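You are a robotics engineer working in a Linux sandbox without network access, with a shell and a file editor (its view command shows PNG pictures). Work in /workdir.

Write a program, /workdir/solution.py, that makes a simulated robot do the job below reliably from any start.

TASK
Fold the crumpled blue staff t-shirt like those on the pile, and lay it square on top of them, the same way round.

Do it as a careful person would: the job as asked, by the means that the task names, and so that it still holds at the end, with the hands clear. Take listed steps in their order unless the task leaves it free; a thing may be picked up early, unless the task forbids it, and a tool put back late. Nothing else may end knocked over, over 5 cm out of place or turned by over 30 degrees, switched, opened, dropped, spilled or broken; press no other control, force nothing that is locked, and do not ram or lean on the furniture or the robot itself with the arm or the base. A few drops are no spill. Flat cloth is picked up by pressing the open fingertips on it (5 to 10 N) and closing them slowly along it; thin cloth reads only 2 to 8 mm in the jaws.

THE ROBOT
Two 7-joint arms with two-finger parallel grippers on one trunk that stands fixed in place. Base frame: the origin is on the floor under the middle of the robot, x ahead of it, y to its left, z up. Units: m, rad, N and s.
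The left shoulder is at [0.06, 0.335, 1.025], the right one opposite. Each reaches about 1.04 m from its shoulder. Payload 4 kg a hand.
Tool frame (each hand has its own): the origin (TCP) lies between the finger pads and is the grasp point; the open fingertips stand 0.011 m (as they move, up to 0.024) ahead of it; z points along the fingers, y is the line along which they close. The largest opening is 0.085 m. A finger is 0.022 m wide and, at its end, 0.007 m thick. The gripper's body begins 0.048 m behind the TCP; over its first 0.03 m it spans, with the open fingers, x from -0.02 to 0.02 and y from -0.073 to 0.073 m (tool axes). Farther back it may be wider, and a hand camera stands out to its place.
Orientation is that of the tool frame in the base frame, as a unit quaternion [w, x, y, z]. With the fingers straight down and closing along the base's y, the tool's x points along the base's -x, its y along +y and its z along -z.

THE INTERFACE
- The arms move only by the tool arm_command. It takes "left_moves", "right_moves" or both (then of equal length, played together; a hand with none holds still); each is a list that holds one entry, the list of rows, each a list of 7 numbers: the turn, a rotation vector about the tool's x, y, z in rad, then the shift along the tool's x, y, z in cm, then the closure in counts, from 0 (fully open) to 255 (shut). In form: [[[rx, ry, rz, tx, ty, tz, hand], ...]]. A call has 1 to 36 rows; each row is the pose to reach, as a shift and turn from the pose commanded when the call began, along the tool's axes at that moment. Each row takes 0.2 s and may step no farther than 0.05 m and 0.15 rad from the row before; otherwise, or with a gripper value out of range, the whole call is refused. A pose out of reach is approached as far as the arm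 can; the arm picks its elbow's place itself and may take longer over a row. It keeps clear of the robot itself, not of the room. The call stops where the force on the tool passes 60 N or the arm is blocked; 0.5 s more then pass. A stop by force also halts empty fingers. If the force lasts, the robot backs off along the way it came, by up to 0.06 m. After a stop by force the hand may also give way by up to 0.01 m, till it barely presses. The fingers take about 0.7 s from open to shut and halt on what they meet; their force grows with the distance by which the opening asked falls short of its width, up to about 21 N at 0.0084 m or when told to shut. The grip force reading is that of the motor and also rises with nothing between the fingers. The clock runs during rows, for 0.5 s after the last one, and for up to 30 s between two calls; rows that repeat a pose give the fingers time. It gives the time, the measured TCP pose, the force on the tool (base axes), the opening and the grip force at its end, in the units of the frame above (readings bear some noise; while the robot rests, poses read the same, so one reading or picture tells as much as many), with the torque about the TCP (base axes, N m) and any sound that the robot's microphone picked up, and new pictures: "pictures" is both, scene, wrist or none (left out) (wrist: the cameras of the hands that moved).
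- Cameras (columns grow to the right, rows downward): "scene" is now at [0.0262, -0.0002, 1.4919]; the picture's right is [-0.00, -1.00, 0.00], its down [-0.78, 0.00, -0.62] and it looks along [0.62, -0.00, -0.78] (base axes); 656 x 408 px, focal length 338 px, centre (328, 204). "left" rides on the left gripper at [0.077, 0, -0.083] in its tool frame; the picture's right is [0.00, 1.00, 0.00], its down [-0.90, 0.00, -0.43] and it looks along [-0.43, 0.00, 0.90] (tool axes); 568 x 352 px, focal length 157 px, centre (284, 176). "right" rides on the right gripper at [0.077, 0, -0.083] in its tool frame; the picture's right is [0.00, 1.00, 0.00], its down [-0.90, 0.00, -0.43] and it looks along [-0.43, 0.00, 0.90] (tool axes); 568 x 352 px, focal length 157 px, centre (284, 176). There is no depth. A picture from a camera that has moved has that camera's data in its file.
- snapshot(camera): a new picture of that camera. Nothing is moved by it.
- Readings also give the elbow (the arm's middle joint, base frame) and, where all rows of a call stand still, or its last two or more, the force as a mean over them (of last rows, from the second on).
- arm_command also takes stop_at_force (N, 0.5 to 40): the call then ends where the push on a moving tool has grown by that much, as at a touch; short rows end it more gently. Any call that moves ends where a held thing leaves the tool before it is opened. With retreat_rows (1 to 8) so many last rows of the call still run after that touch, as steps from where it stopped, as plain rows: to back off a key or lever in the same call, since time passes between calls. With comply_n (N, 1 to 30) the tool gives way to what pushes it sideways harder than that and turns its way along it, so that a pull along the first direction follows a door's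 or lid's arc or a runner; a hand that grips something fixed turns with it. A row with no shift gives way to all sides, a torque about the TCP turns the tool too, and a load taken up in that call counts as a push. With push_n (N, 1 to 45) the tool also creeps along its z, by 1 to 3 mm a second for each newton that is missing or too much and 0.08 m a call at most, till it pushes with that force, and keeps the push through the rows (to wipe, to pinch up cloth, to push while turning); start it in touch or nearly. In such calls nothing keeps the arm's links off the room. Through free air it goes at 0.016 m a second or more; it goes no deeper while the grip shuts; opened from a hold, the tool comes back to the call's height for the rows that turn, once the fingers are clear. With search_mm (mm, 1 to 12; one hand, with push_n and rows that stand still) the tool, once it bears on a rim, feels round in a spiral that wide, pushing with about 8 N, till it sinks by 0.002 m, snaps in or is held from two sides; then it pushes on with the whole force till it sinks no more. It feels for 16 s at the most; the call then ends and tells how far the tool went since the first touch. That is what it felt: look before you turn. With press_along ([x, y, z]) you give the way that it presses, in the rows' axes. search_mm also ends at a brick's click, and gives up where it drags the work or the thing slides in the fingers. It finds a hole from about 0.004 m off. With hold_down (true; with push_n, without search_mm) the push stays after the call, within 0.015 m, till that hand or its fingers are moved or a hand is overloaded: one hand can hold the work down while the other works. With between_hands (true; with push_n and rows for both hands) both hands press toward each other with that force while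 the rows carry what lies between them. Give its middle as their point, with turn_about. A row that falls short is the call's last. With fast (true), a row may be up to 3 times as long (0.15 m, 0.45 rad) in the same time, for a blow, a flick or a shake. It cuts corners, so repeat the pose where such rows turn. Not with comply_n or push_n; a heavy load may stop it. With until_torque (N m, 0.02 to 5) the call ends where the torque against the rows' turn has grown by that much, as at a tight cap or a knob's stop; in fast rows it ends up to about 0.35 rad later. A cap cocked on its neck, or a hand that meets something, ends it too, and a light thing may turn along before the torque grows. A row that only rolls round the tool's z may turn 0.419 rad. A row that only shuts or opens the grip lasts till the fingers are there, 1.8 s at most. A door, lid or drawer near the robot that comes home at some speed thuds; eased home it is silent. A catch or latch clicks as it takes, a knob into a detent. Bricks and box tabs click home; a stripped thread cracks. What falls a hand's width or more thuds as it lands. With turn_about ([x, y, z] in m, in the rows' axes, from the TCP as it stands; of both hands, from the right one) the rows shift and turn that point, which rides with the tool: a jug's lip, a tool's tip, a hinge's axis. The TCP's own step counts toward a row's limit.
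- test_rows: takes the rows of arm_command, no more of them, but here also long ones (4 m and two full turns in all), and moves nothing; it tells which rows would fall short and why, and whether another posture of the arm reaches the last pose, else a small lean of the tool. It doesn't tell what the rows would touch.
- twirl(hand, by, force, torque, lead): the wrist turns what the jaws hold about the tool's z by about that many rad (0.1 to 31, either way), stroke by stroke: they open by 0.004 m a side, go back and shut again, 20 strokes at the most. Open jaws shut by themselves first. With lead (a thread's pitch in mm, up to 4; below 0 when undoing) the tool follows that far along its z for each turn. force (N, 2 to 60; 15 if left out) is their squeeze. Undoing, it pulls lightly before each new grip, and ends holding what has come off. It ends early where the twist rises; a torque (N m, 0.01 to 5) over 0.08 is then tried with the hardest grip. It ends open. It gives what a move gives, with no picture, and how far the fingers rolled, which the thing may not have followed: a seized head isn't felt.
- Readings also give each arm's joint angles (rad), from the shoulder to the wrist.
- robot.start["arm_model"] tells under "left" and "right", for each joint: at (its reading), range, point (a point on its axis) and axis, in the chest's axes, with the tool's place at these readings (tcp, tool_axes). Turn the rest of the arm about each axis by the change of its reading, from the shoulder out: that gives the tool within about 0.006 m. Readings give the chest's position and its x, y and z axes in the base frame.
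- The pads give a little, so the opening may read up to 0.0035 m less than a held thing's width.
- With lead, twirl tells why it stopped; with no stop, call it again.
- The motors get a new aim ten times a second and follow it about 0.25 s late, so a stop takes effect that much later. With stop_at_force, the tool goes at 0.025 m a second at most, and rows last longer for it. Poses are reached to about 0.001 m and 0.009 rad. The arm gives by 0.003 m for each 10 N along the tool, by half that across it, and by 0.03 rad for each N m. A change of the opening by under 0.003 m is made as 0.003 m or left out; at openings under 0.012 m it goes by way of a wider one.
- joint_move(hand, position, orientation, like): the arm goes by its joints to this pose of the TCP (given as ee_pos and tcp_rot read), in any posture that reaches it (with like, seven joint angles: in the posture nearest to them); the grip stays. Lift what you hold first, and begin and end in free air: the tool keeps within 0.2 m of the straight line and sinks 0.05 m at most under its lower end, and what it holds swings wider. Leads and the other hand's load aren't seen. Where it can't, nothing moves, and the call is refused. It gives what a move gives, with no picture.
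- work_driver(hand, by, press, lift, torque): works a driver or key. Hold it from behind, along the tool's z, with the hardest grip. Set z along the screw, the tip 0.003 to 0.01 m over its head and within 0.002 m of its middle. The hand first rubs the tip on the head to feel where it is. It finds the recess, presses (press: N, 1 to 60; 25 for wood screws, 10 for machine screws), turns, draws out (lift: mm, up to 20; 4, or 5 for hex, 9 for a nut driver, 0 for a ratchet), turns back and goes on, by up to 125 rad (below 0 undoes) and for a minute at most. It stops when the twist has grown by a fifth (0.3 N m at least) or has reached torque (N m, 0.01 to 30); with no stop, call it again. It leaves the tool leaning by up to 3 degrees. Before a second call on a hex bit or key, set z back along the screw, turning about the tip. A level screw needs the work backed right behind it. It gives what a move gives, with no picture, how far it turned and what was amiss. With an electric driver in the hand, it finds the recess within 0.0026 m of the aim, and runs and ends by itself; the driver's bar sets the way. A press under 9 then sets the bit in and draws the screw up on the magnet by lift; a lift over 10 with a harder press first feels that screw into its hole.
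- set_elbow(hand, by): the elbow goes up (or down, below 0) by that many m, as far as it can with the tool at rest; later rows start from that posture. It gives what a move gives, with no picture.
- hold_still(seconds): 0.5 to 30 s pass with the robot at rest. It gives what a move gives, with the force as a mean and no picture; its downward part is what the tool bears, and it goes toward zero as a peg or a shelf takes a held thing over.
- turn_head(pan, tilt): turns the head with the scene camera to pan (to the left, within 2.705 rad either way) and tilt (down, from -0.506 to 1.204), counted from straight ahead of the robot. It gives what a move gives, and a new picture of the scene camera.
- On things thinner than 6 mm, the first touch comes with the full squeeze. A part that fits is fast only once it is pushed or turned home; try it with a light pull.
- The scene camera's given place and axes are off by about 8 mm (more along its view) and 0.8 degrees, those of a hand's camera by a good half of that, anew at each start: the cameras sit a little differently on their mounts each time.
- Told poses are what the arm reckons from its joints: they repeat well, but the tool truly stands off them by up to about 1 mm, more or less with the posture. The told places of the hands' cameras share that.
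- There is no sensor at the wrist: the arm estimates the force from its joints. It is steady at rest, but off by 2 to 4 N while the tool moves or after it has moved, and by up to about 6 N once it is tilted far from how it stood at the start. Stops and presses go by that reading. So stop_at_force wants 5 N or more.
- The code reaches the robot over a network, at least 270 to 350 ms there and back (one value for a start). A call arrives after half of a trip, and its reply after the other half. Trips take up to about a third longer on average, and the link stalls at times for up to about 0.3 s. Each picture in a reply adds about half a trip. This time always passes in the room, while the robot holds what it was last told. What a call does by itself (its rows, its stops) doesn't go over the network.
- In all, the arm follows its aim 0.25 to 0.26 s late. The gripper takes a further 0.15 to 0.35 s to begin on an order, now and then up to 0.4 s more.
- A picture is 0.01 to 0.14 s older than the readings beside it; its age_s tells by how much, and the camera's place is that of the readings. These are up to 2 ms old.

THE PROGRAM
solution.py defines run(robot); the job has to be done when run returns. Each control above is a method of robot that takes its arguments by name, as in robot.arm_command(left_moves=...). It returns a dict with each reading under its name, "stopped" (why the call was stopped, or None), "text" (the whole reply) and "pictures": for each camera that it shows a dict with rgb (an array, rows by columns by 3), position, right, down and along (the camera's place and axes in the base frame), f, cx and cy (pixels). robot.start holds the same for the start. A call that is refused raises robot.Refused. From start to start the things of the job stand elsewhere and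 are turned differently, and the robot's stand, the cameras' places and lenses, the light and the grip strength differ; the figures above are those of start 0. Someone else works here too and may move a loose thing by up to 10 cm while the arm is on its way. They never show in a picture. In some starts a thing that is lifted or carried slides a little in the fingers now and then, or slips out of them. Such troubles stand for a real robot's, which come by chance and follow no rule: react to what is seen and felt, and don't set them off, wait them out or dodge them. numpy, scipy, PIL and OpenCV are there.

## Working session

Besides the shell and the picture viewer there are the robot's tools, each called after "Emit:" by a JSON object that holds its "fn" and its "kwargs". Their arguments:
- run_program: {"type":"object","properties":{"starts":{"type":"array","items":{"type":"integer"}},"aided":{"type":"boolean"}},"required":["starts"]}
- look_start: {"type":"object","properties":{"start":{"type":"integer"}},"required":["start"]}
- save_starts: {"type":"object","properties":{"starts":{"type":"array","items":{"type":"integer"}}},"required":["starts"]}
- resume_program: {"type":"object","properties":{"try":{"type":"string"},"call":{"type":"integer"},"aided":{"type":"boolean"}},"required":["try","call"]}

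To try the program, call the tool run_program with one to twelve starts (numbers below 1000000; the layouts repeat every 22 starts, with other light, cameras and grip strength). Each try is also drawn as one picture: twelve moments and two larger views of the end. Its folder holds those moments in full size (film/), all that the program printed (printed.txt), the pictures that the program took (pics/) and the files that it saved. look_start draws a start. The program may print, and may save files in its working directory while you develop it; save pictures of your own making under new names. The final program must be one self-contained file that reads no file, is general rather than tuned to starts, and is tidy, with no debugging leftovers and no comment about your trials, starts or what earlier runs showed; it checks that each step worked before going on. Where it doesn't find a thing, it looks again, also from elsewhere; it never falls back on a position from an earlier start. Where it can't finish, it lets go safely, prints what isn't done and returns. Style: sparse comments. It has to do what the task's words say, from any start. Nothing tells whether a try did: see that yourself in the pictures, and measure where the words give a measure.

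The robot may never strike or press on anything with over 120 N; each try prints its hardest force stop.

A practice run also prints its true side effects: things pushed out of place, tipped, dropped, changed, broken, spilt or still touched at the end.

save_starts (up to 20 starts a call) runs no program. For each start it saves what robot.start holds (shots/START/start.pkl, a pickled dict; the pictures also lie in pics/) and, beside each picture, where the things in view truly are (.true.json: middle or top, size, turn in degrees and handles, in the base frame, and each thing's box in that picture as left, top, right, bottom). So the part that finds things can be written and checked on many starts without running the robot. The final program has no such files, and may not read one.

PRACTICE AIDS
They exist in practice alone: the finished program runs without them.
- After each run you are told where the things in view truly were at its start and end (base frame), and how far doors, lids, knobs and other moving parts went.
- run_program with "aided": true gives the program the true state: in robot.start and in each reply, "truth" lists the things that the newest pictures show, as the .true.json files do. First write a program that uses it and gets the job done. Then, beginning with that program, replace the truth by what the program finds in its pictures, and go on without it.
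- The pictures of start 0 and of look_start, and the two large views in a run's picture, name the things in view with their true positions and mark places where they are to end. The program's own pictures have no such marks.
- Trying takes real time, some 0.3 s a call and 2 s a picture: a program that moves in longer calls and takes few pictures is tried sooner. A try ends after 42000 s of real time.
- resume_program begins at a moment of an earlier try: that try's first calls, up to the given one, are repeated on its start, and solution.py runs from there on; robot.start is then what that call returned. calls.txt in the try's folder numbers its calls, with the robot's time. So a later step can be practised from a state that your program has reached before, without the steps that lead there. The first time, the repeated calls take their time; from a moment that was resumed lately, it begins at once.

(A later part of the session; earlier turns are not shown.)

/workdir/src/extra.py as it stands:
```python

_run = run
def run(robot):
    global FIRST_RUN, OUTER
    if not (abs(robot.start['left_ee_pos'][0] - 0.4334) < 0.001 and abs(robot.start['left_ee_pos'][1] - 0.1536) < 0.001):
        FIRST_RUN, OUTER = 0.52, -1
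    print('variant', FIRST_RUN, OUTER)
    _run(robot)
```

```bash
cd /workdir; cat src/build.sh; wc -l src/*.py; cat src/p0_head.py src/p1_view.py
```

```text
#!/bin/bash
# build.sh [dev [extra.py]]
cd /workdir/src
cat p0_head.py p1_view.py p2_shapes.py p3_rig.py p4_job.py > /workdir/solution.py
[ "$1" = dev ] && cat dev_tail.py $2 >> /workdir/solution.py
python3 -m py_compile /workdir/solution.py
   77 src/dev_tail.py
    8 src/extra.py
   11 src/hdr.py
   40 src/p0_head.py
  160 src/p1_view.py
  119 src/p2_shapes.py
  136 src/p3_rig.py
  499 src/p4_job.py
   35 src/replay.py
   21 src/t_cal.py
   16 src/t_heap.py
   32 src/t_mock.py
   15 src/t_pile.py
   13 src/t_seg.py
   25 src/t_shapes.py
    5 src/t_states.py
   19 src/t_wrist.py
 1231 total
"""Spreads the crumpled t-shirt, folds it like those on the pile and lays it on top of them.

Every fold is a tuck: two hands pinch the fold line, lift till the flap hangs and lay the shirt back over it, so
the print stays up. The side folds are made on the pile, which is slid into both hands' reach and back for that.
"""
import itertools

import cv2
import numpy as np
from scipy import ndimage as ndi
from scipy.optimize import least_squares
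from scipy.spatial import cKDTree
from scipy.spatial.transform import Rotation as Rot

PI = np.pi


def unit(v):
    v = np.asarray(v, float)
    return v / (np.linalg.norm(v) + 1e-12)


def heading(angle):
    return np.array([np.cos(angle), np.sin(angle)])


def bearing(v):
    return np.arctan2(v[1], v[0])


def wrapped(angle):
    return (angle + PI) % (2 * PI) - PI


def rotvec(v):
    return Rot.from_rotvec(v).as_matrix()


def turn_between(a, b):
    return Rot.from_matrix(a.T @ b).as_rotvec()


# ---------------------------------------------------------------- pictures

CELL = 0.0025
ORIGIN = np.array([0.2, -1.0])
MAP = ORIGIN + CELL * np.moveaxis(np.mgrid[:480, :760], 0, -1)
WORKPLACE = (abs(MAP[..., 0] - 0.78) < 0.42) & (abs(MAP[..., 1] + 0.08) < 0.75)


def cells(xy):
    """Places on the table as (column, row) of the top views."""
    return ((np.asarray(xy, float) - ORIGIN) / CELL)[..., ::-1]


def places(uv):
    return ORIGIN + CELL * np.asarray(uv, float)[..., ::-1]


def sample(image, xy):
    uv = cells(xy)
    return ndi.map_coordinates(image.astype(np.float32), [uv[..., 1], uv[..., 0]], order=1)


def disk(radius):
    n = 2 * int(round(radius / CELL)) + 1
    return cv2.getStructuringElement(cv2.MORPH_ELLIPSE, (n, n))


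def grown(mask, radius):
    return (cv2.dilate if radius > 0 else cv2.erode)(mask.astype(np.uint8), disk(abs(radius))) > 0


def filled(polygon):
    mask = np.zeros(MAP.shape[:2], np.uint8)
    cv2.fillPoly(mask, [np.round(16 * cells(polygon)).astype(np.int32)], 1, shift=4)
    return mask > 0


def largest(mask):
    labels, n = ndi.label(mask)
    return labels == 1 + np.argmax(np.bincount(labels.ravel(), minlength=2)[1:])


def area(mask):
    return mask.sum() * CELL ** 2


def outline(mask):
    contours, _ = cv2.findContours(mask.astype(np.uint8), cv2.RETR_EXTERNAL, cv2.CHAIN_APPROX_NONE)
    return ndi.gaussian_filter1d(places(max(contours, key=len)[:, 0]), 1.0, axis=0, mode="wrap")


class View:
    """A picture with its camera, whose mount may be corrected by a turn and a shift in its own axes."""

    def __init__(self, name, picture, mount=np.zeros(6)):
        self.name, self.picture = name, picture
        axes = np.array([picture[k] for k in ("right", "down", "along")], float).T
        self.position = picture["position"] + axes @ mount[3:]
        self.axes = axes @ rotvec(mount[:3])
        self.centre = np.array([picture["cx"], picture["cy"]]) - 0.5

    def pixels(self, points):
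        d = (points - self.position) @ self.axes
        return self.centre + self.picture["f"] * d[..., :2] / np.maximum(d[..., 2:], 1e-3)

    def rays(self, pixels):
        return np.c_[(pixels - self.centre) / self.picture["f"], np.ones(len(pixels))] @ self.axes.T

    def top(self, z):
        """The picture as seen from above, true for things at height z."""
        uv = self.pixels(np.dstack([MAP, np.full(MAP.shape[:2], z)])).astype(np.float32)
        return cv2.remap(self.picture["rgb"].astype(np.float32), uv[..., 0], uv[..., 1], cv2.INTER_LINEAR)


def blueness(top):
    smooth = cv2.GaussianBlur(top, (0, 0), 0.8)
    return (smooth[..., 2] - smooth[..., 0]) / (smooth[..., 2] + smooth[..., 0] + 20)


def bluest(blue):
    """The parts of a top view that are surely cloth."""
    return grown(grown(blue > max(np.percentile(blue[WORKPLACE], 97) - 0.08, 0.08), -0.015), 0.015) & WORKPLACE


def segment(top):
    """Masks of the blue cloth (with its print), of the print and of the bare table."""
    blue, light = blueness(top), top.mean(2)
    sure = bluest(blue)
    ring = grown(sure, 0.05) & ~grown(sure, 0.015) & (light > 30)
    if not ring.any():
        return ring, ring, ring
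    ring &= light >= np.median(light[ring])
    grey = np.median(blue[ring])
    share = (blue - grey) / (np.median(blue[sure]) - grey)
    cloth = grown(grown(share > 0.42, -0.003), 0.003)
    whole = ndi.binary_fill_holes(cloth)
    white = grown(whole, -0.006) & (share < 0.6) & (light > 1.4 * np.median(light[sure]))
    return whole, white, (abs(share) < 0.25) & (light > 0.55 * np.median(light[ring])) & ~whole


def common_height(a, b):
    """The height at which the cloth in two views coincides best."""
    def overlap(z):
        tops = a.top(z), b.top(z)
        one, other = (bluest(blueness(t)) for t in tops)
        return (one & other).sum() / (((one | other) & (tops[0][..., 2] > 0) & (tops[1][..., 2] > 0)).sum() + 1)
    return max(np.arange(0.6, 0.93, 0.015), key=overlap)


def tracks(views, z):
    """Spots on the cloth that several views show: rows of spot, view, pixel column and pixel row."""
    tops = [v.top(z) for v in views]
    greys = [np.log(t[..., 0] + 30) for t in tops]
    half, slack, found, spots = 11, 16, [], []
    for top, grey in zip(tops, greys):
        near = grown(segment(top)[0], 0.005) & grown(top[..., 2] > 0, -0.04)
        corners = cv2.goodFeaturesToTrack(cv2.GaussianBlur(grey, (0, 0), 1.2), 30, 0.03, 9, mask=near.astype(np.uint8), blockSize=7)
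        for u, v in [] if corners is None else corners[:, 0].astype(int):
            if min(u, v, grey.shape[1] - 1 - u, grey.shape[0] - 1 - v) < half + slack:
                continue
            patch, seen, r = grey[v - half:v + half + 1, u - half:u + half + 1], [], half + slack
            for k, other in enumerate(greys):
                score = cv2.matchTemplate(other[v - r:v + r + 1, u - r:u + r + 1], patch, cv2.TM_CCOEFF_NORMED)
                j, i = np.unravel_index(np.argmax(score), score.shape)
                if score[j, i] > 0.8 and 0 < min(i, j) and max(i, j) < 2 * slack:
                    fine = [0.5 * (s[0] - s[2]) / (s[0] - 2 * s[1] + s[2] - 1e-9) for s in (score[j, i - 1:i + 2], score[j - 1:j + 2, i])]
                    seen.append([len(spots), k, *views[k].pixels(np.r_[places(np.add([u + i - slack, v + j - slack], fine)), z])])
            if len(seen) >= 3:
                found += seen
                spots.append((u, v))
    return np.array(found).reshape(-1, 4)


def adjust(views, z):
    """The mount corrections that make the views agree, and the tracked spots in space."""
    found, names = tracks(views, z), sorted({v.name for v in views})
    spot, which = found[:, :2].astype(int).T
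    spread = np.array([[0.008] * 3 + [0.008] * 3 if n == "scene" else [0.0045] * 3 + [0.004] * 3 for n in names])
    weight = np.ones(len(found))

    def misses(x):
        mounts = dict(zip(names, x.reshape(-1, 6) * spread))
        start, way = np.zeros((2, len(found), 3))
        for k, v in enumerate(views):
            v = View(v.name, v.picture, mounts[v.name])
            start[which == k], way[which == k] = v.position, v.rays(found[which == k, 2:])
        across = np.eye(3) - way[:, :, None] * way[:, None] / (way ** 2).sum(1)[:, None, None]
        A, b = np.zeros((spot.max() + 1, 3, 3)), np.zeros((spot.max() + 1, 3, 1))
        np.add.at(A, spot, weight[:, None, None] * across)
        np.add.at(b, spot, weight[:, None, None] * across @ start[..., None])
        points = np.linalg.solve(A, b)[..., 0]
        return (across @ (points[spot] - start)[..., None])[..., 0] / 0.002, points, mounts

    x = np.zeros(spread.size)
    for scale in (4, 2, 1, 0.6, 0.4, 0.4):
        x = least_squares(lambda x: np.r_[(misses(x)[0] * np.sqrt(weight)[:, None]).ravel(), x], x).x
        weight = 1 / (1 + (misses(x)[0] ** 2).sum(1) / scale ** 2)
    return misses(x)[1:]
```

```bash
cd /workdir; cat src/p2_shapes.py
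```

```text
# ---------------------------------------------------------------- shapes

# The shirt's frame: origin between the collar's peaks, x toward the collar, y to the left of that.
LENGTH, HALF_BODY, HALF_SPAN = 0.68, 0.237, 0.365
HALF_SHIRT = np.array([(-LENGTH, 0), (-LENGTH, -0.234), (-0.27, -0.243), (-0.28, -0.3), (-0.16, -HALF_SPAN),
                       (-0.06, -0.205), (0, -0.078), (-0.018, -0.04), (-0.02, 0)])
SHIRT = np.vstack([HALF_SHIRT, HALF_SHIRT[-2:0:-1] * [1, -1]])
PRINT_DROP = 0.221
FOLDED = np.array([0.372, 0.286])
PILE_PRINT_DROP = 0.048
PRINT_SKEW = 0.015


class Pose:
    """A frame on the table."""

    def __init__(self, origin, angle):
        self.origin, self.angle = np.asarray(origin, float), wrapped(angle)
        self.axes = np.array([heading(angle), heading(angle + PI / 2)])

    def at(self, local):
        return self.origin + np.asarray(local, float) @ self.axes

    def local(self, xy):
        return (np.asarray(xy, float) - self.origin) @ self.axes.T

    def shifted(self, local):
        return Pose(self.at(local), self.angle)


def box(size):
    return np.array([(-1, -1), (1, -1), (1, 1), (-1, 1)]) * np.asarray(size) / 2


def rim(polygon, step=0.005):
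    """Evenly spaced points round a polygon, counterclockwise, and their outward normals."""
    polygon = np.asarray(polygon, float)
    if cv2.contourArea(polygon.astype(np.float32), oriented=True) < 0:
        polygon = polygon[::-1]
    closed = np.vstack([polygon, polygon[:1]])
    way = np.r_[0, np.cumsum(np.linalg.norm(np.diff(closed, axis=0), axis=1))]
    points = np.c_[tuple(np.interp(np.arange(0, way[-1] - step / 2, step), way, c) for c in closed.T)]
    along = np.roll(points, -2, 0) - np.roll(points, 2, 0)
    return points, along[:, ::-1] * [1, -1] / (np.linalg.norm(along, axis=1, keepdims=True) + 1e-9)


class Edge:
    """The outline of a mask, to which model outlines are fitted."""

    def __init__(self, mask):
        self.points, self.normals = rim(outline(mask), CELL)
        self.tree = cKDTree(np.c_[self.points, 0.015 * self.normals])

    def nearest(self, model, pose):
        return self.tree.query(np.c_[pose.at(model[0]), 0.015 * model[1] @ pose.axes])

    def matches(self, model, pose, within=0.012):
        return self.nearest(model, pose)[0] < within

    def snap(self, model, pose, scales=(0.06, 0.04, 0.03, 0.02, 0.015, 0.01, 0.01, 0.007, 0.007)):
        for scale in scales:
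            miss, k = self.nearest(model, pose)
            points, n = pose.at(model[0]), self.normals[k]
            middle = points.mean(0)
            arm = points - middle
            J = np.c_[n, arm[:, 0] * n[:, 1] - arm[:, 1] * n[:, 0]]
            weighted = J.T / (1 + (miss / scale) ** 2) ** 2
            step = np.linalg.solve(weighted @ J + np.diag([0.3, 0.3, 0.01]), weighted @ ((self.points[k] - points) * n).sum(1))
            pose = Pose(Pose(middle + step[:2], step[2]).at(pose.origin - middle), pose.angle + step[2])
        return pose


def part(model, chosen):
    return model[0][chosen], model[1][chosen]


def prints(top, white):
    """The whole prints in a top view, as poses with x toward the collar."""
    labels, n = ndi.label(grown(white, 0.012))
    found = []
    for k in range(1, n + 1):
        patch, red = labels == k, top[..., 0]
        if area(patch) < 0.008:
            continue
        ground = np.median(red[patch & ~grown(white, 0.005)])
        weight = np.clip(red[patch] - ground - 0.15 * (np.percentile(red[patch], 95) - ground), 0, None)
        middle = np.average(MAP[patch], 0, weight)
        spread, axes = np.linalg.eigh(np.cov(MAP[patch].T, aweights=weight))
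        up = axes[:, 0] * -np.sign(weight @ ((MAP[patch] - middle) @ axes[:, 0]) ** 3)
        if 0.041 < spread[1] ** 0.5 < 0.062 and 0.012 < spread[0] ** 0.5 < 0.028:
            found.append(Pose(middle, bearing(up) - PRINT_SKEW))
    return found


def fit_shirt(mask):
    """The pose at which most of the spread shirt's outline lies on the mask's."""
    edge, model, middle = Edge(mask), rim(SHIRT, 0.012), MAP[mask].mean(0)
    tries = [Pose(middle, a).shifted([0.31 + dx, dy]) for a in np.arange(0, 2 * PI, PI / 8)
             for dx, dy in ((0, 0), (0.05, 0), (-0.05, 0), (0, 0.06), (0, -0.06))]
    return max((edge.snap(model, p) for p in tries), key=lambda p: np.exp(-(edge.nearest(model, p)[0] / 0.012) ** 2).sum())


def corners(top, mask):
    """Spots just inside the corners of the cloth, each with a merit that is high for sharp and smooth ones."""
    points = rim(outline(mask), CELL)[0]
    ahead, behind = np.roll(points, -12, 0) - points, np.roll(points, 12, 0) - points
    opening = np.angle((behind @ [1, 1j]) / (ahead @ [1, 1j])) % (2 * PI)
    shade = np.log(top[..., 2] + 10)
    creases = abs(ndi.gaussian_filter(shade, 1.2) - ndi.gaussian_filter(shade, 3))
    inner, found = grown(mask, -0.012), []
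    for k in np.flatnonzero((opening == ndi.minimum_filter1d(opening, 25, mode="wrap")) & (opening < 2.4)):
        inward = unit(ahead[k] + behind[k])
        spot = points[k] + inward * min(0.019 / np.sin(opening[k] / 2), 0.04)
        near = inner & (np.linalg.norm(MAP - spot, axis=2) < 0.035)
        if near.sum() > 20:
            found.append((spot, -max(opening[k] - 1.7, 0) - min(20 * creases[near].mean(), 1.0)))
    return found
```

```bash
cd /workdir; cat src/p3_rig.py
```

```text
# ---------------------------------------------------------------- arms

HANDS = ("left", "right")
SIDE = {"left": 1, "right": -1}
SHOULDER = {h: np.array([0.06, 0.335 * s, 1.025]) for h, s in SIDE.items()}
UPPER_ARM, FOREARM, HAND_LENGTH = 0.421, 0.314, 0.31
TIP = 0.016
SHUT = 255


def frame(yaw, lean):
    """Fingers down and rolled by yaw, then leaning by a vector (rad) that tells where they point."""
    return rotvec([lean[1], -lean[0], 0]) @ rotvec([0, 0, yaw]) @ np.diag([-1.0, 1.0, -1.0])


def strain(hand, p, leans):
    """By how much the arm's span and its wrist's bend fall short of p, for each lean."""
    a = np.linalg.norm(leans, axis=1)
    along = np.c_[leans * np.sinc(a / PI)[:, None], -np.cos(a)]
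    wrist = p - SHOULDER[hand] - (HAND_LENGTH + TIP) * along
    span, flat = np.linalg.norm(wrist, axis=1), np.linalg.norm(wrist[:, :2], axis=1)
    elbow = np.arccos(np.clip((span ** 2 + FOREARM ** 2 - UPPER_ARM ** 2) / (2 * span * FOREARM), -1, 1))
    rise = np.arctan2(wrist[:, 2], flat) - elbow
    forearm = np.c_[wrist[:, :2] * (np.cos(rise) / flat)[:, None], np.sin(rise)]
    bend = np.arccos(np.clip((forearm * along).sum(1), -1, 1))
    return np.maximum(span - 0.715, 0) + 0.1 * np.maximum(bend - 1.75, 0)


def reaching_lean(hand, p, lean):
    """The given lean, plus the least lean away from the shoulder with which the arm reaches p."""
    leans = lean + np.outer(np.arange(0, 2.4, 0.004), unit((p - SHOULDER[hand])[:2]))
    return leans[np.argmin(strain(hand, p, leans))]


def level_lean(hand, p, yaw, ahead=0):
    """A lean that reaches p with both fingertips level and the camera clear of the table, or None."""
    leans = np.outer(sorted(np.arange(-0.85, 0.45, 0.02), key=lambda a: abs(a - ahead * np.cos(yaw))), heading(yaw))
    fits = strain(hand, p, leans) == 0
    return leans[np.argmax(fits)] if fits.any() else None


class Rig:
    """Moves the points between the fingertips through states [x, y, z, yaw, closure, lean x, lean y]."""

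    def __init__(self, robot):
        self.robot, self.read = robot, dict(robot.start)
        self.aim, self.at = {}, {}
        for h in HANDS:
            p, R = self.aim[h] = self.measured(h)
            lean = np.arccos(np.clip(-R[2, 2], -1, 1)) * unit(R[:2, 2])
            yaw = -bearing((frame(0, lean).T @ R)[:2, 0])
            yaw = SIDE[h] * ((SIDE[h] * yaw + 0.6) % (2 * PI) - 0.6)
            closure = SHUT if self.gap(h) < 0.015 else max(SHUT * (1 - self.gap(h) / 0.085), 0)
            self.at[h] = np.array([*p, yaw, closure, *lean])

    def measured(self, h):
        R = Rot.from_quat(np.roll(self.read[h + "_tcp_rot"], -1)).as_matrix()
        return self.read[h + "_ee_pos"] + TIP * R[:, 2], R

    def gap(self, h):
        return self.read[h + "_finger_gap"]

    @staticmethod
    def turn_of(h, state):
        return frame(state[3], reaching_lean(h, state[:3], state[5:]))

    def plan(self, ways):
        """States, one a row, through the legs of both hands in step."""
        at, paths, u = dict(self.at), {h: [] for h in ways}, np.linspace(0, 1, 41)
        for k in range(max(map(len, ways.values()))):
            legs = {h: way[k] if k < len(way) else {} for h, way in ways.items()}
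            pace, cost, to = min(leg.get("pace", 0.046) for leg in legs.values()), np.full(40, 1e-6), {}
            for h, leg in legs.items():
                s = to[h] = at[h].copy()
                s[:2], s[2], s[3] = leg.get("xy", s[:2]), leg.get("z", s[2]), leg.get("yaw", s[3])
                s[4], s[5:] = leg.get("grip", s[4]), leg.get("lean", s[5:])
                s[:3] += leg.get("by", 0)
                turns = Rot.from_matrix([self.turn_of(h, state) for state in at[h] + np.outer(u, s - at[h])])
                cost = np.maximum(cost, (turns[:-1].inv() * turns[1:]).magnitude() / 0.125)
                cost = np.maximum(cost, np.linalg.norm((s - at[h])[:3]) / 40 / pace)
            total = np.r_[0, np.cumsum(cost)]
            n = max(int(np.ceil(total[-1] - 1e-3)), *(leg.get("rows", 1) for leg in legs.values()))
            for h in ways:
                paths[h] += [at[h] + f * (to[h] - at[h]) for f in np.interp(np.arange(1, n + 1) / n, total / total[-1], u)]
            at = to
        return {h: np.array(path) for h, path in paths.items()}

    def rows(self, paths):
        """The paths as rows from the commanded poses, with steps that are too long split."""
        table = []
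        for h, path in paths.items():
            p0, R0 = self.aim[h]
            rows = [np.r_[np.zeros(6), self.at[h][4]]]
            for s in path:
                R = self.turn_of(h, s)
                turn, shift = turn_between(R0, R), R0.T @ (s[:3] - p0 - TIP * (R[:, 2] - R0[:, 2]))
                turn = min((turn, turn - 2 * PI * unit(turn)), key=lambda t: np.linalg.norm(t - rows[-1][:3]))
                rows.append(np.r_[turn, 100 * shift, s[4]])
            table.append(rows)
        table, steps = np.swapaxes(table, 0, 1), []
        for a, b in zip(table, table[1:]):
            turn = (Rot.from_rotvec(a[:, :3]).inv() * Rot.from_rotvec(b[:, :3])).magnitude().max()
            n = int(max(turn / 0.145, np.linalg.norm((b - a)[:, 3:6], axis=1).max() / 4.9)) + 1
            steps += [a + (b - a) * (i + 1) / n for i in range(n)]
        return {h + "_moves": [[[*map(float, r[i, :6]), int(round(r[i, 6]))] for r in steps]] for i, h in enumerate(paths)}

    def move(self, ways, pictures="none", **options):
        """Runs each hand's legs (dicts of xy, z, by, yaw, grip, lean, rows, pace); gives why it stopped, or None."""
        paths = self.plan(ways)
        for _ in range(8):
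            left = len(next(iter(paths.values())))
            size = -(-left // -(-left // 30))
            parts = {h: path[:size] for h, path in paths.items()}
            rows = {key: [moves[0][:36]] for key, moves in self.rows(parts).items()}
            reply = self.robot.arm_command(**rows, pictures=pictures if size == left else "none", **options)
            self.read.update(reply)
            misses = np.max([np.linalg.norm(parts[h][:, :3] - self.measured(h)[0], axis=1) for h in parts], axis=0)
            pushed = "push_n" in options
            done = size if pushed or (misses[-1] < 0.025 and not reply["stopped"]) else size - np.argmin(misses[::-1])
            for h in parts:
                self.follow(h, parts[h][done - 1], reply["stopped"], pushed)
            if reply["stopped"] or done == left:
                return reply["stopped"]
            paths = {h: path[done:] for h, path in paths.items()}
        return "the arms fall short"

    def follow(self, h, state, stopped, pushed):
        """Keeps the pose that the next rows count from in step with the arm."""
        p, R = self.measured(h)
        off = np.linalg.norm(p - state[:3])
        state = self.at[h] = np.r_[p if stopped or pushed or off > 0.025 else state[:3], state[3:]]
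        meant = self.turn_of(h, state)
        astray = stopped or np.linalg.norm(turn_between(meant, R)) > (0.025 if pushed else 0.012)
        self.aim[h] = p if off > 0.002 else state[:3].copy(), R if astray else meant
```

```bash
cd /workdir; sed -n 1,420p src/p4_job.py
```

```text
# ---------------------------------------------------------------- seeing the workplace

PARK = {"left": (0.48, 0.62), "right": (0.42, -0.68)}
PANS = (-0.05, -0.4, 0.3)


class Mishap(Exception):
    """A step went wrong, so that the shirt has to be spread anew."""


class Moved(Exception):
    """Something no longer lies where it was seen."""


class Watcher(Rig):
    """Knows the table and the pile, and looks at the shirt."""

    def look(self, first=None):
        """Takes the hands out of sight, after the given legs, and reads a new picture."""
        for _ in range(3):
            first = first or {h: [dict(z=max(self.at[h][2], self.table + 0.14))] for h in HANDS}
            if not self.move({h: first[h] + [dict(xy=PARK[h], z=1.05, lean=(0, 0))] for h in HANDS}, "scene"):
                return self.see(self.read["pictures"]["scene"])
            first = None
        raise Mishap("the arms are held up")

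    def see(self, picture):
        self.view = View("scene", picture, self.mounts["scene"])
        self.top = self.view.top(self.table + 0.005)
        self.cloth, self.white, self.bare = segment(self.top)

    def search(self, find, what):
        """What find gives for the present picture, else for pictures with the head turned."""
        found = find()
        for pan in PANS[1:] + PANS[:1] if found is None else ():
            self.see(self.robot.turn_head(pan=pan, tilt=0.9)["pictures"]["scene"])
            found = find()
            if found is not None:
                break
        if found is None:
            raise Mishap(what + " is not to be seen")
        return found

    def differs(self, picture):
        """Whether a picture, in which the arms may hide things, shows cloth where the clear one has none."""
        cloth = segment(View("scene", picture, self.mounts["scene"]).top(self.table + 0.005))[0]
        return area(grown(cloth & WORKPLACE & self.bare & ~grown(self.cloth, 0.01), -0.003)) > 0.001

    def survey(self):
        """Matches the cameras to each other and finds the table and the pile."""
        for _ in range(3):
            before, views = self.robot.turn_head(pan=PANS[0], tilt=0.9)["pictures"]["scene"], []
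            for yaw in (0, PI):
                self.move({h: [dict(xy=xy, z=1.04, yaw=SIDE[h] * yaw, grip=0)]
                           for h, xy in zip(HANDS, ((0.64, 0.16), (0.66, -0.42)))}, "wrist")
                views += [View(h, self.read["pictures"][h]) for h in HANDS]
            self.move({h: [dict(xy=PARK[h], z=1.05, yaw=SIDE[h] * PI / 2)] for h in HANDS}, "scene")
            views.append(View("scene", self.read["pictures"]["scene"]))
            spots, self.mounts = adjust(views, common_height(views[-1], views[1]))
            self.table = np.percentile(spots[:, 2], 10) - 0.003
            self.see(views[-1].picture)
            if not self.differs(before):
                break
        self.feel_table()
        self.see(views[-1].picture)
        self.find_edges(View("left", views[0].picture, self.mounts["left"]))
        self.print_z = self.table + 0.035
        self.find_pile()
        on_print = (abs(self.pile.local(spots[:, :2]) + [PILE_PRINT_DROP, 0]) < [0.05, 0.1]).all(1)
        if on_print.sum() >= 4:
            self.print_z = np.median(spots[on_print, 2])
        self.pile_top = self.table + 0.039

    def feel_table(self):
        room = np.minimum(ndi.distance_transform_edt(self.bare & WORKPLACE) * CELL, 0.06)
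        spot = MAP.reshape(-1, 2)[np.argmax(room - 0.1 * np.linalg.norm(MAP - (0.68, 0.35), axis=2))]
        self.move({"left": [dict(xy=spot, z=self.table + 0.12, grip=SHUT), dict(z=self.table + 0.035, pace=0.03)]})
        if self.move({"left": [dict(z=self.table - 0.03, pace=0.005)]}, stop_at_force=6):
            self.table = self.measured("left")[0][2] - 0.007

    def find_edges(self, above):
        """The table's near and left edges. Its near face, which the head sees, is hidden from above."""
        table = largest(grown(grown(self.bare | self.cloth, 0.01), -0.01))
        cloth, _, bare = segment(above.top(self.table))
        middle = table & (abs(MAP[..., 0] - 0.78) < 0.15)
        self.left_edge = np.median(np.where(middle, MAP[..., 1], -1).max(1)[middle.any(1)])
        middle = largest(table & grown(grown(bare | cloth, 0.01), -0.01)) & (abs(MAP[..., 1] - 0.15) < 0.25)
        self.near_edge = np.median(np.where(middle, MAP[..., 0], 2).min(0)[middle.any(0)])

    @staticmethod
    def marks(view, z):
        top = view.top(z)
        cloth, white, _ = segment(top)
        return prints(top, white & WORKPLACE), cloth

    def find_pile(self):
        def find():
            marks, cloth = self.marks(self.view, self.print_z)
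            piles = [m.shifted([PILE_PRINT_DROP, 0]) for m in marks]
            beside = [sample(cloth, p.at(rim(box(FOLDED + 0.09))[0])).mean() for p in piles]
            return piles[np.argmin(beside)] if piles and min(beside) < 0.35 else None
        self.pile = self.search(find, "the pile")

    def pile_cover(self):
        """What the pile hides in the top view."""
        foot, eye = self.pile.at(box(FOLDED + 0.01)), self.view.position
        top = eye[:2] + (foot - eye[:2]) * (eye[2] - self.table) / (eye[2] - self.pile_top)
        return filled(cv2.convexHull(np.vstack([foot, top]).astype(np.float32))[:, 0])

    def shirt(self):
        def find():
            mask = largest(self.cloth & WORKPLACE & ~self.pile_cover())
            return mask if area(mask) > 0.01 else None
        return self.search(find, "the shirt")

    def mark(self, z, near):
        """The shirt's print and the cloth's mask, seen from straight above, where the folds' height does not skew them."""
        h, spot = HANDS[int(near[1] < 0)], np.array(near)
        for aside in ((0.07, 0), (-0.07, 0.08), (0, -0.16), (0, 0)):
            self.move({h: [dict(xy=spot - (0.056, 0), z=z + 0.28, yaw=SIDE[h] * PI, lean=(0.2, 0), grip=0), {}]}, "wrist")
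            marks, cloth = self.marks(View(h, self.read["pictures"][h], self.mounts[h]), z)
            mark = min(marks, key=lambda m: np.linalg.norm(m.origin - near), default=None)
            if mark is None or np.linalg.norm(mark.origin - near) > 0.16:
                spot = spot + aside
            elif np.linalg.norm(mark.origin - spot) > 0.05:
                spot = mark.origin
            else:
                return mark.shifted([0, 0.004]), cloth
        raise Mishap("the shirt's print is not to be seen")

    def on_table(self, spot):
        clear = (abs(self.pile.local(spot)) > FOLDED / 2 + 0.045).any()
        return clear and spot[0] > self.near_edge + 0.022 and spot[1] < self.left_edge - 0.022


# ---------------------------------------------------------------- handling cloth

# Pinches: closure to begin with and push (N).
LIGHT, FIRM, DEEP = (130, 6), (105, 8), (80, 10)
HELD, ONE_LAYER, TWO_LAYERS = 0.001, 0.0022, 0.0052
DUCK = 0.5


class Handler(Watcher):
    """Pinches, lifts and lays cloth. A line is a pose whose x runs from the right hand to the left one."""

    def grab(self, spots, yaws, z, pinch, doubled=None):
        """Pinches the cloth at height z; the hand named as doubled has to get two layers."""
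        opening, push = pinch
        ducks = [h for h in spots if any(p[0] - spots[h][0] > 0.15 and np.linalg.norm(p - spots[h]) < 0.3 for p in spots.values())]
        leans = {h: level_lean(h, np.r_[spots[h], z + 0.01], yaws[h], DUCK * (h in ducks)) for h in spots}
        if any(lean is None for lean in leans.values()):
            raise Mishap("the cloth is out of reach")
        self.move({h: [dict(xy=spots[h], z=z + 0.1, yaw=yaws[h], lean=leans[h], grip=opening)] for h in spots}, "scene")
        if self.differs(self.read["pictures"]["scene"]):
            raise Moved
        if any(np.linalg.norm(self.measured(h)[0][:2] - spots[h]) > 0.02 for h in spots):
            raise Mishap("the cloth is out of reach")
        hands = list(spots)
        for again in range(3):
            self.move({h: [dict(z=z + 0.009 + 0.008 * np.linalg.norm(leans[h]), pace=0.03)] for h in hands})
            down = unit(sum(-self.aim[h][1][2] for h in hands))
            self.move({h: [dict(grip=SHUT, rows=2)] for h in hands}, push_n=push + again, press_along=down.tolist())
            hands = [h for h in hands if self.gap(h) < (TWO_LAYERS if h == doubled else ONE_LAYER)]
            if not hands:
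                return
            self.move({h: [dict(by=(0, 0, 0.004), grip=opening), dict(z=z + 0.04, grip=opening - 20 * (again + 1))] for h in hands})
        raise Mishap("the cloth could not be pinched")

    def holds(self, h):
        return self.at[h][4] == SHUT and self.gap(h) > HELD

    def carry(self, ways):
        why = self.move(ways)
        if why or not all(map(self.holds, ways)):
            raise Mishap(why or "the shirt slipped from the fingers")

    def line(self):
        """The line between the hands, and half their spacing."""
        left, right = (self.at[h][:2] for h in HANDS)
        return Pose((left + right) / 2, bearing(left - right)), np.linalg.norm(left - right) / 2

    def lift(self, goal, y, z, leans=()):
        """Raises the cloth and turns it, till the hands are at the goal line's y."""
        (now, half), z0 = self.line(), self.at["left"][2] + 0.025
        turn, end = wrapped(goal.angle - now.angle), goal.at([0, y])
        ways = {h: [dict(by=(0, 0, 0.025))] for h in HANDS}
        for h in HANDS:
            lean = self.at[h][5:]
            for f in (1 / 3, 2 / 3, 1):
                line = Pose(now.origin + f * (end - now.origin), now.angle + f * turn)
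                ways[h].append(dict(xy=line.at([SIDE[h] * (half + 0.005 * f), 0]), z=z0 + f * (z - z0), yaw=self.at[h][3] + f * turn,
                                    lean=lean + f * (dict(leans).get(h, 0) - lean)))
        self.carry(ways)

    def stretch(self, most):
        along = np.r_[self.line()[0].axes[0], 0]
        self.move({h: [dict(by=SIDE[h] * most * along, pace=0.005)] for h in HANDS}, stop_at_force=5)
        if not all(map(self.holds, HANDS)):
            raise Mishap("the shirt slipped from the fingers")

    def lay(self, goal, path, leans=()):
        """Draws the hanging cloth through points (y, z) of the goal line, lets go and looks."""
        half = self.line()[1] - 0.002
        ways = {h: [dict(xy=goal.at([SIDE[h] * half, y]), z=z) for y, z in path] for h in HANDS}
        self.carry({h: way[:-2] + [dict(way[-2], lean=dict(leans).get(h, self.at[h][5:]))] for h, way in ways.items()})
        self.carry({h: [dict(way[-1], pace=0.03)] for h, way in ways.items()})
        onward = np.sign(path[-1][0] - path[-2][0])
        self.look({h: [dict(grip=130), dict(by=np.r_[[0.01 * SIDE[h], 0.025 * onward] @ goal.axes, 0.012]), dict(by=(0, 0, 0.07))]
                   for h in HANDS})

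    def free_span(self):
        """The stretch of table left of the pile."""
        return self.pile.at(box(FOLDED))[:, 1].max(), self.left_edge

    def drag_out(self, h):
        """Lays what one hand holds out in a row across the table."""
        right, left = self.free_span()
        start, end = (right + 0.14, left - 0.12) if h == "left" else (min(left - 0.12, 0.33), right + 0.12)
        x = self.near_edge + 0.2
        self.move({h: [dict(by=(0, 0, 0.03)), dict(xy=(x, start), z=self.table + 0.58, yaw=SIDE[h] * PI, lean=(0, 0)),
                       dict(xy=(x, end), z=self.table + 0.05)]})
        self.move({h: [dict(grip=60), dict(by=(0, 0.03 * SIDE[h], 0.02)), dict(by=(0, 0, 0.1))]})

    def slide_pile(self, goal):
        """Pushes the pile sideways to a pose by its lower edge, with the open fingertips."""
        way = np.sign(self.pile.local(goal.origin)[1])
        toward, lean = way * goal.axes[1], 0.3 if way < 0 else 0.05
        touch, end = (p.at([0, -way * (FOLDED[1] / 2 + 0.012 - 0.025 * lean)]) for p in (self.pile, goal))
        self.move({"right": [dict(xy=touch - 0.045 * toward, z=self.pile_top + 0.08, yaw=goal.angle - PI / 2, grip=0,
                                  lean=lean * toward)]}, "scene")
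        if self.differs(self.read["pictures"]["scene"]):
            raise Moved
        self.move({"right": [dict(z=self.table + 0.025, pace=0.025)]})
        if not self.move({"right": [dict(z=self.table + 0.01 * lean - 0.001, pace=0.01)]}):
            self.move({"right": [dict(xy=end, pace=0.02)]})
        self.look({"left": [{}, {}], "right": [dict(by=np.r_[-0.025 * toward, 0.005]), dict(z=self.pile_top + 0.1)]})


# ---------------------------------------------------------------- the job

FIRST_RUN, OUTER = 0.565, 0.25
CROSS_FOLD = 0.33
CROSS_REACH = (0.198, 0.19)
RIGHT_FOLD, LEFT_FOLD = 0.135, 0.148
FROM_FOLD = (0.032, 0.282)
GATHER = 0.026
OVERSHOOT = 0.033
BOTH_REACH = -0.19


class Job(Handler):

    def __init__(self, robot):
        super().__init__(robot)
        self.home, self.covered, self.tried, self.swept = None, False, [], False

    def insist(self, step):
        """Runs a step, and again after a new look if something was moved meanwhile."""
        for _ in range(4):
            try:
                return step()
            except Moved:
                self.look()
        raise Mishap("things keep moving")

    def spread(self):
        """Lifts and lays the shirt till it lies flat, print up, across the table; gives its pose."""
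        self.tried = []
        for _ in range(9):
            pose = self.insist(self.spread_once)
            if pose:
                return pose
        raise Mishap("the shirt would not lie flat")

    def spread_once(self):
        self.find_pile()
        mask = self.shirt()
        pose = fit_shirt(mask)
        flat = self.lying_flat(pose, mask)
        if flat and self.cross_spots(flat):
            return None if self.sweep_flap(flat, mask) else flat
        side = self.side_spots(pose, mask) if area(mask) > 0.2 else None
        spots, yaws = side or self.corner_spots(mask)
        try:
            self.grab(spots, yaws, self.table, FIRM if side else LIGHT)
        except Mishap:
            self.tried += [(spot,) for h, spot in spots.items() if not self.holds(h)]
            return self.recover()
        if len(spots) == 1:
            return self.recover()
        y, z, half = np.mean(self.free_span()), self.table, self.line()[1]
        run, height, slant = FIRST_RUN, 0.68, 0
        if side:
            left, right = pose.local([spots[h] for h in HANDS])
            y += 0.03 * np.sign(right[0] - left[0])
            run, height = 0.225 + abs(left[1] + right[1]) / 2, 0.41 + abs(left[1] + right[1]) / 2
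            slant = (abs(right[1]) - abs(left[1])) / abs(right[0] - left[0])
        goal = Pose((self.near_edge + run, y), PI / 2 + slant)
        self.lift(goal, run + 0.09, z + height)
        self.stretch(0.04 if side else 0.385 - half)
        self.tried, self.swept = [tuple(goal.at([s * self.line()[1], 0]) for s in (1, -1))], False
        self.lay(goal, [(run + 0.07, z + 0.38), (0.25, z + 0.17), (0.03, z + 0.06), (0, z + (0.025 if side else 0.04))])

    def sweep_flap(self, pose, mask):
        """Brushes the far edge open if it lies turned over, as it would be caught in the cross fold."""
        far = -np.sign(pose.angle)
        width = 0.001 * sample(mask, pose.at([(CROSS_FOLD - LENGTH, far * d) for d in np.arange(0, 0.26, 0.001)])).sum()
        if self.swept or width > HALF_BODY - 0.022:
            return False
        self.swept, z = True, self.table + 0.012
        downs = dict(zip(HANDS, (-0.32, -0.57)[::int(-far)]))
        self.move({h: [dict(xy=pose.at([d, far * (2 * width - HALF_BODY - 0.03)]), z=z + 0.06, yaw=SIDE[h] * PI, grip=0, lean=(0.6, 0)),
                       dict(z=z, pace=0.02), dict(xy=pose.at([d, far * (HALF_BODY + 0.015)]), pace=0.015)] for h, d in downs.items()})
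        self.look({h: [dict(by=(0.01, 0, 0.03)), dict(by=(-0.05, 0, 0.07))] for h in HANDS})
        return True

    def lying_flat(self, pose, mask):
        """The pose as the collar has it, if the shirt's body lies flat, print up and across the table."""
        edge, model = Edge(mask), rim(SHIRT)
        x, y = model[0].T
        collar, hem = part(model, (x > -0.1) & (abs(y) < 0.17)), part(model, (x < 0.005 - LENGTH) & (abs(y) < 0.18))
        pose = Pose(edge.snap(collar, pose).origin, pose.angle)
        body = filled(pose.at(box((LENGTH - 0.13, 0.37)) - [0.03 + LENGTH / 2, 0]))
        printed = area(self.white & filled(pose.at(box((0.12, 0.22)) - [PRINT_DROP, 0]))) > 0.003
        fits = edge.matches(collar, pose, 0.016).mean() > 0.75 and edge.matches(hem, pose, 0.028).mean() > 0.85
        return pose if printed and fits and mask[body].mean() > 0.985 and abs(np.cos(pose.angle)) < 0.35 else None

    def side_spots(self, pose, mask):
        """A shoulder and the hem's corner on the same side of a shirt that lies roughly open, with their yaws."""
        edge, model, choices, inner = Edge(mask), rim(SHIRT), [], grown(mask, -0.012)
        if edge.matches(model, pose, 0.016).mean() < 0.35:
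            return None

        def spot(local, within=HALF_SPAN):
            near = part(model, (np.linalg.norm(model[0] - local, axis=1) < 0.17) & (abs(model[0][:, 1]) <= within))
            there = edge.snap(near, pose)
            good = edge.matches(near, there).mean() > 0.55 and abs(wrapped(there.angle - pose.angle)) < 0.5
            return there.at(local) if good and sample(inner, [there.at(local)])[0] and self.on_table(there.at(local)) else None

        for s in (1, -1):
            uppers = [(spot((-0.12, 0.25 * s)), OUTER), (spot((-0.092, 0.208 * s)), 0.1), (spot((-0.08, 0.175 * s), 0.2), 0)]
            lowers = [(spot((0.024 - LENGTH, 0.21 * s)), 0.5), (spot((0.12 - LENGTH, 0.205 * s)), 0)]
            for (a, p), (b, q) in itertools.product(uppers, lowers):
                if a is not None and b is not None and np.linalg.norm(a - b) > 0.4:
                    choices.append((a, b, p + q - (a + b)[0]))
        return self.best_hold(choices)

    def corner_spots(self, mask):
        """Two corners with most of the cloth to one side of them, else one, with their yaws."""
        found = [(p, merit) for p, merit in corners(self.top, mask) if self.on_table(p)
                 and not any(len(t) == 1 and np.linalg.norm(p - t[0]) < 0.03 for t in self.tried)]
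        cloth, choices = MAP[mask][::7], []
        for (a, p), (b, q) in itertools.combinations(found, 2):
            apart = np.linalg.norm(a - b)
            share = (Pose(a, bearing(b - a)).local(cloth)[:, 1] > 0).mean()
            repeat = any(len(t) == 2 and cKDTree(t).query([a, b])[0].max() < 0.1 for t in self.tried)
            if apart > 0.22:
                choices.append((a, b, p + q - 3 * min(share, 1 - share) - 2 * (a + b)[0] - 6 * max(0.32 - apart, 0) - 3 * repeat))
        hold = self.best_hold(choices)
        for p, _ in sorted(found, key=lambda c: -c[1]) if hold is None else ():
            h = HANDS[int(p[1] < 0.05)]
            yaw = self.pinch_yaw(h, p, SIDE[h] * PI / 2)
            if yaw is not None:
                return {h: p}, {h: yaw}
        if hold is None:
            raise Mishap("no corner of the shirt is within reach")
        return hold

    def pinch_yaw(self, h, spot, best):
        """The yaw nearest to the best one with which a hand can pinch at a spot."""
        yaws = [best + SIDE[h] * off for off in sorted(np.arange(0, 3.2, 0.2), key=lambda off: np.sin(off) + 0.03 * off)]
        return next((yaw for yaw in yaws if -0.3 < SIDE[h] * yaw < 5.2 and level_lean(h, np.r_[spot, self.table + 0.01], yaw) is not None), None)

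    def best_hold(self, choices):
        """The best of the pairs (spot, spot, merit) that the hands can take without crossing."""
        for a, b, _ in sorted(choices, key=lambda c: -c[2]):
            for spots in (dict(zip(HANDS, pair)) for pair in sorted([(a, b), (b, a)], key=lambda pair: -pair[0][1])):
                angle = bearing(spots["left"] - spots["right"])
                yaws = {h: self.pinch_yaw(h, spots[h], angle - PI * (h == "right")) for h in HANDS}
                if angle > 0 and None not in yaws.values():
                    return spots, yaws
        return None

    def cross_spots(self, pose):
        """Where the hands take the cross fold: the left one on the far side, short of the edge that was held."""
        line = Pose(pose.at([CROSS_FOLD - LENGTH, 0]), pose.angle - np.sign(pose.angle) * PI / 2)
        spots = {"left": line.at([CROSS_REACH[1], 0]), "right": line.at([-CROSS_REACH[0], 0])}
        yaws = {h: line.angle + SIDE[h] * PI for h in HANDS}
        good = all(self.on_table(spots[h]) and level_lean(h, np.r_[spots[h], self.table + 0.01], yaws[h]) is not None for h in HANDS)
        return (spots, yaws) if good else None

    def fold_across(self, pose):
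        """Tucks the hem's half under the collar's half."""
        self.grab(*self.cross_spots(pose), self.table, FIRM)
        way, z = np.sign(pose.angle), self.table
        goal = Pose((self.near_edge + 0.025 + self.line()[1], 0.035 if way > 0 else 0.38), 0)
        self.lift(goal, way * 0.45, z + 0.385)
        self.stretch(0.02)
        self.lay(goal, [(way * y, z + h) for y, h in ((0.45, 0.37), (0.33, 0.295), (0.05, 0.048), (0, 0.021))])
        self.expected = goal.at([0, way * 0.12])

    def fetch_pile(self):
        for _ in range(3):
            self.find_pile()
            if abs(self.pile.origin[1] - BOTH_REACH) < 0.02:
                return
            home = self.home or self.pile
            self.slide_pile(Pose((self.pile.origin[0], BOTH_REACH), self.pile.angle))
            self.home = home
        raise Mishap("the pile would not slide")

    def take_side(self, mark, across, z, far_hand):
        """Pinches both layers of the cross-folded shirt on a line along it."""
        near_hand = HANDS[far_hand == "left"]
        spots = {h: mark.at([d - self.fold_drop, across]) for h, d in zip((near_hand, far_hand), FROM_FOLD)}
        self.grab(spots, {h: SIDE[h] * ((SIDE[h] * (mark.angle + PI)) % (2 * PI)) for h in HANDS}, z, DEEP, far_hand)
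```

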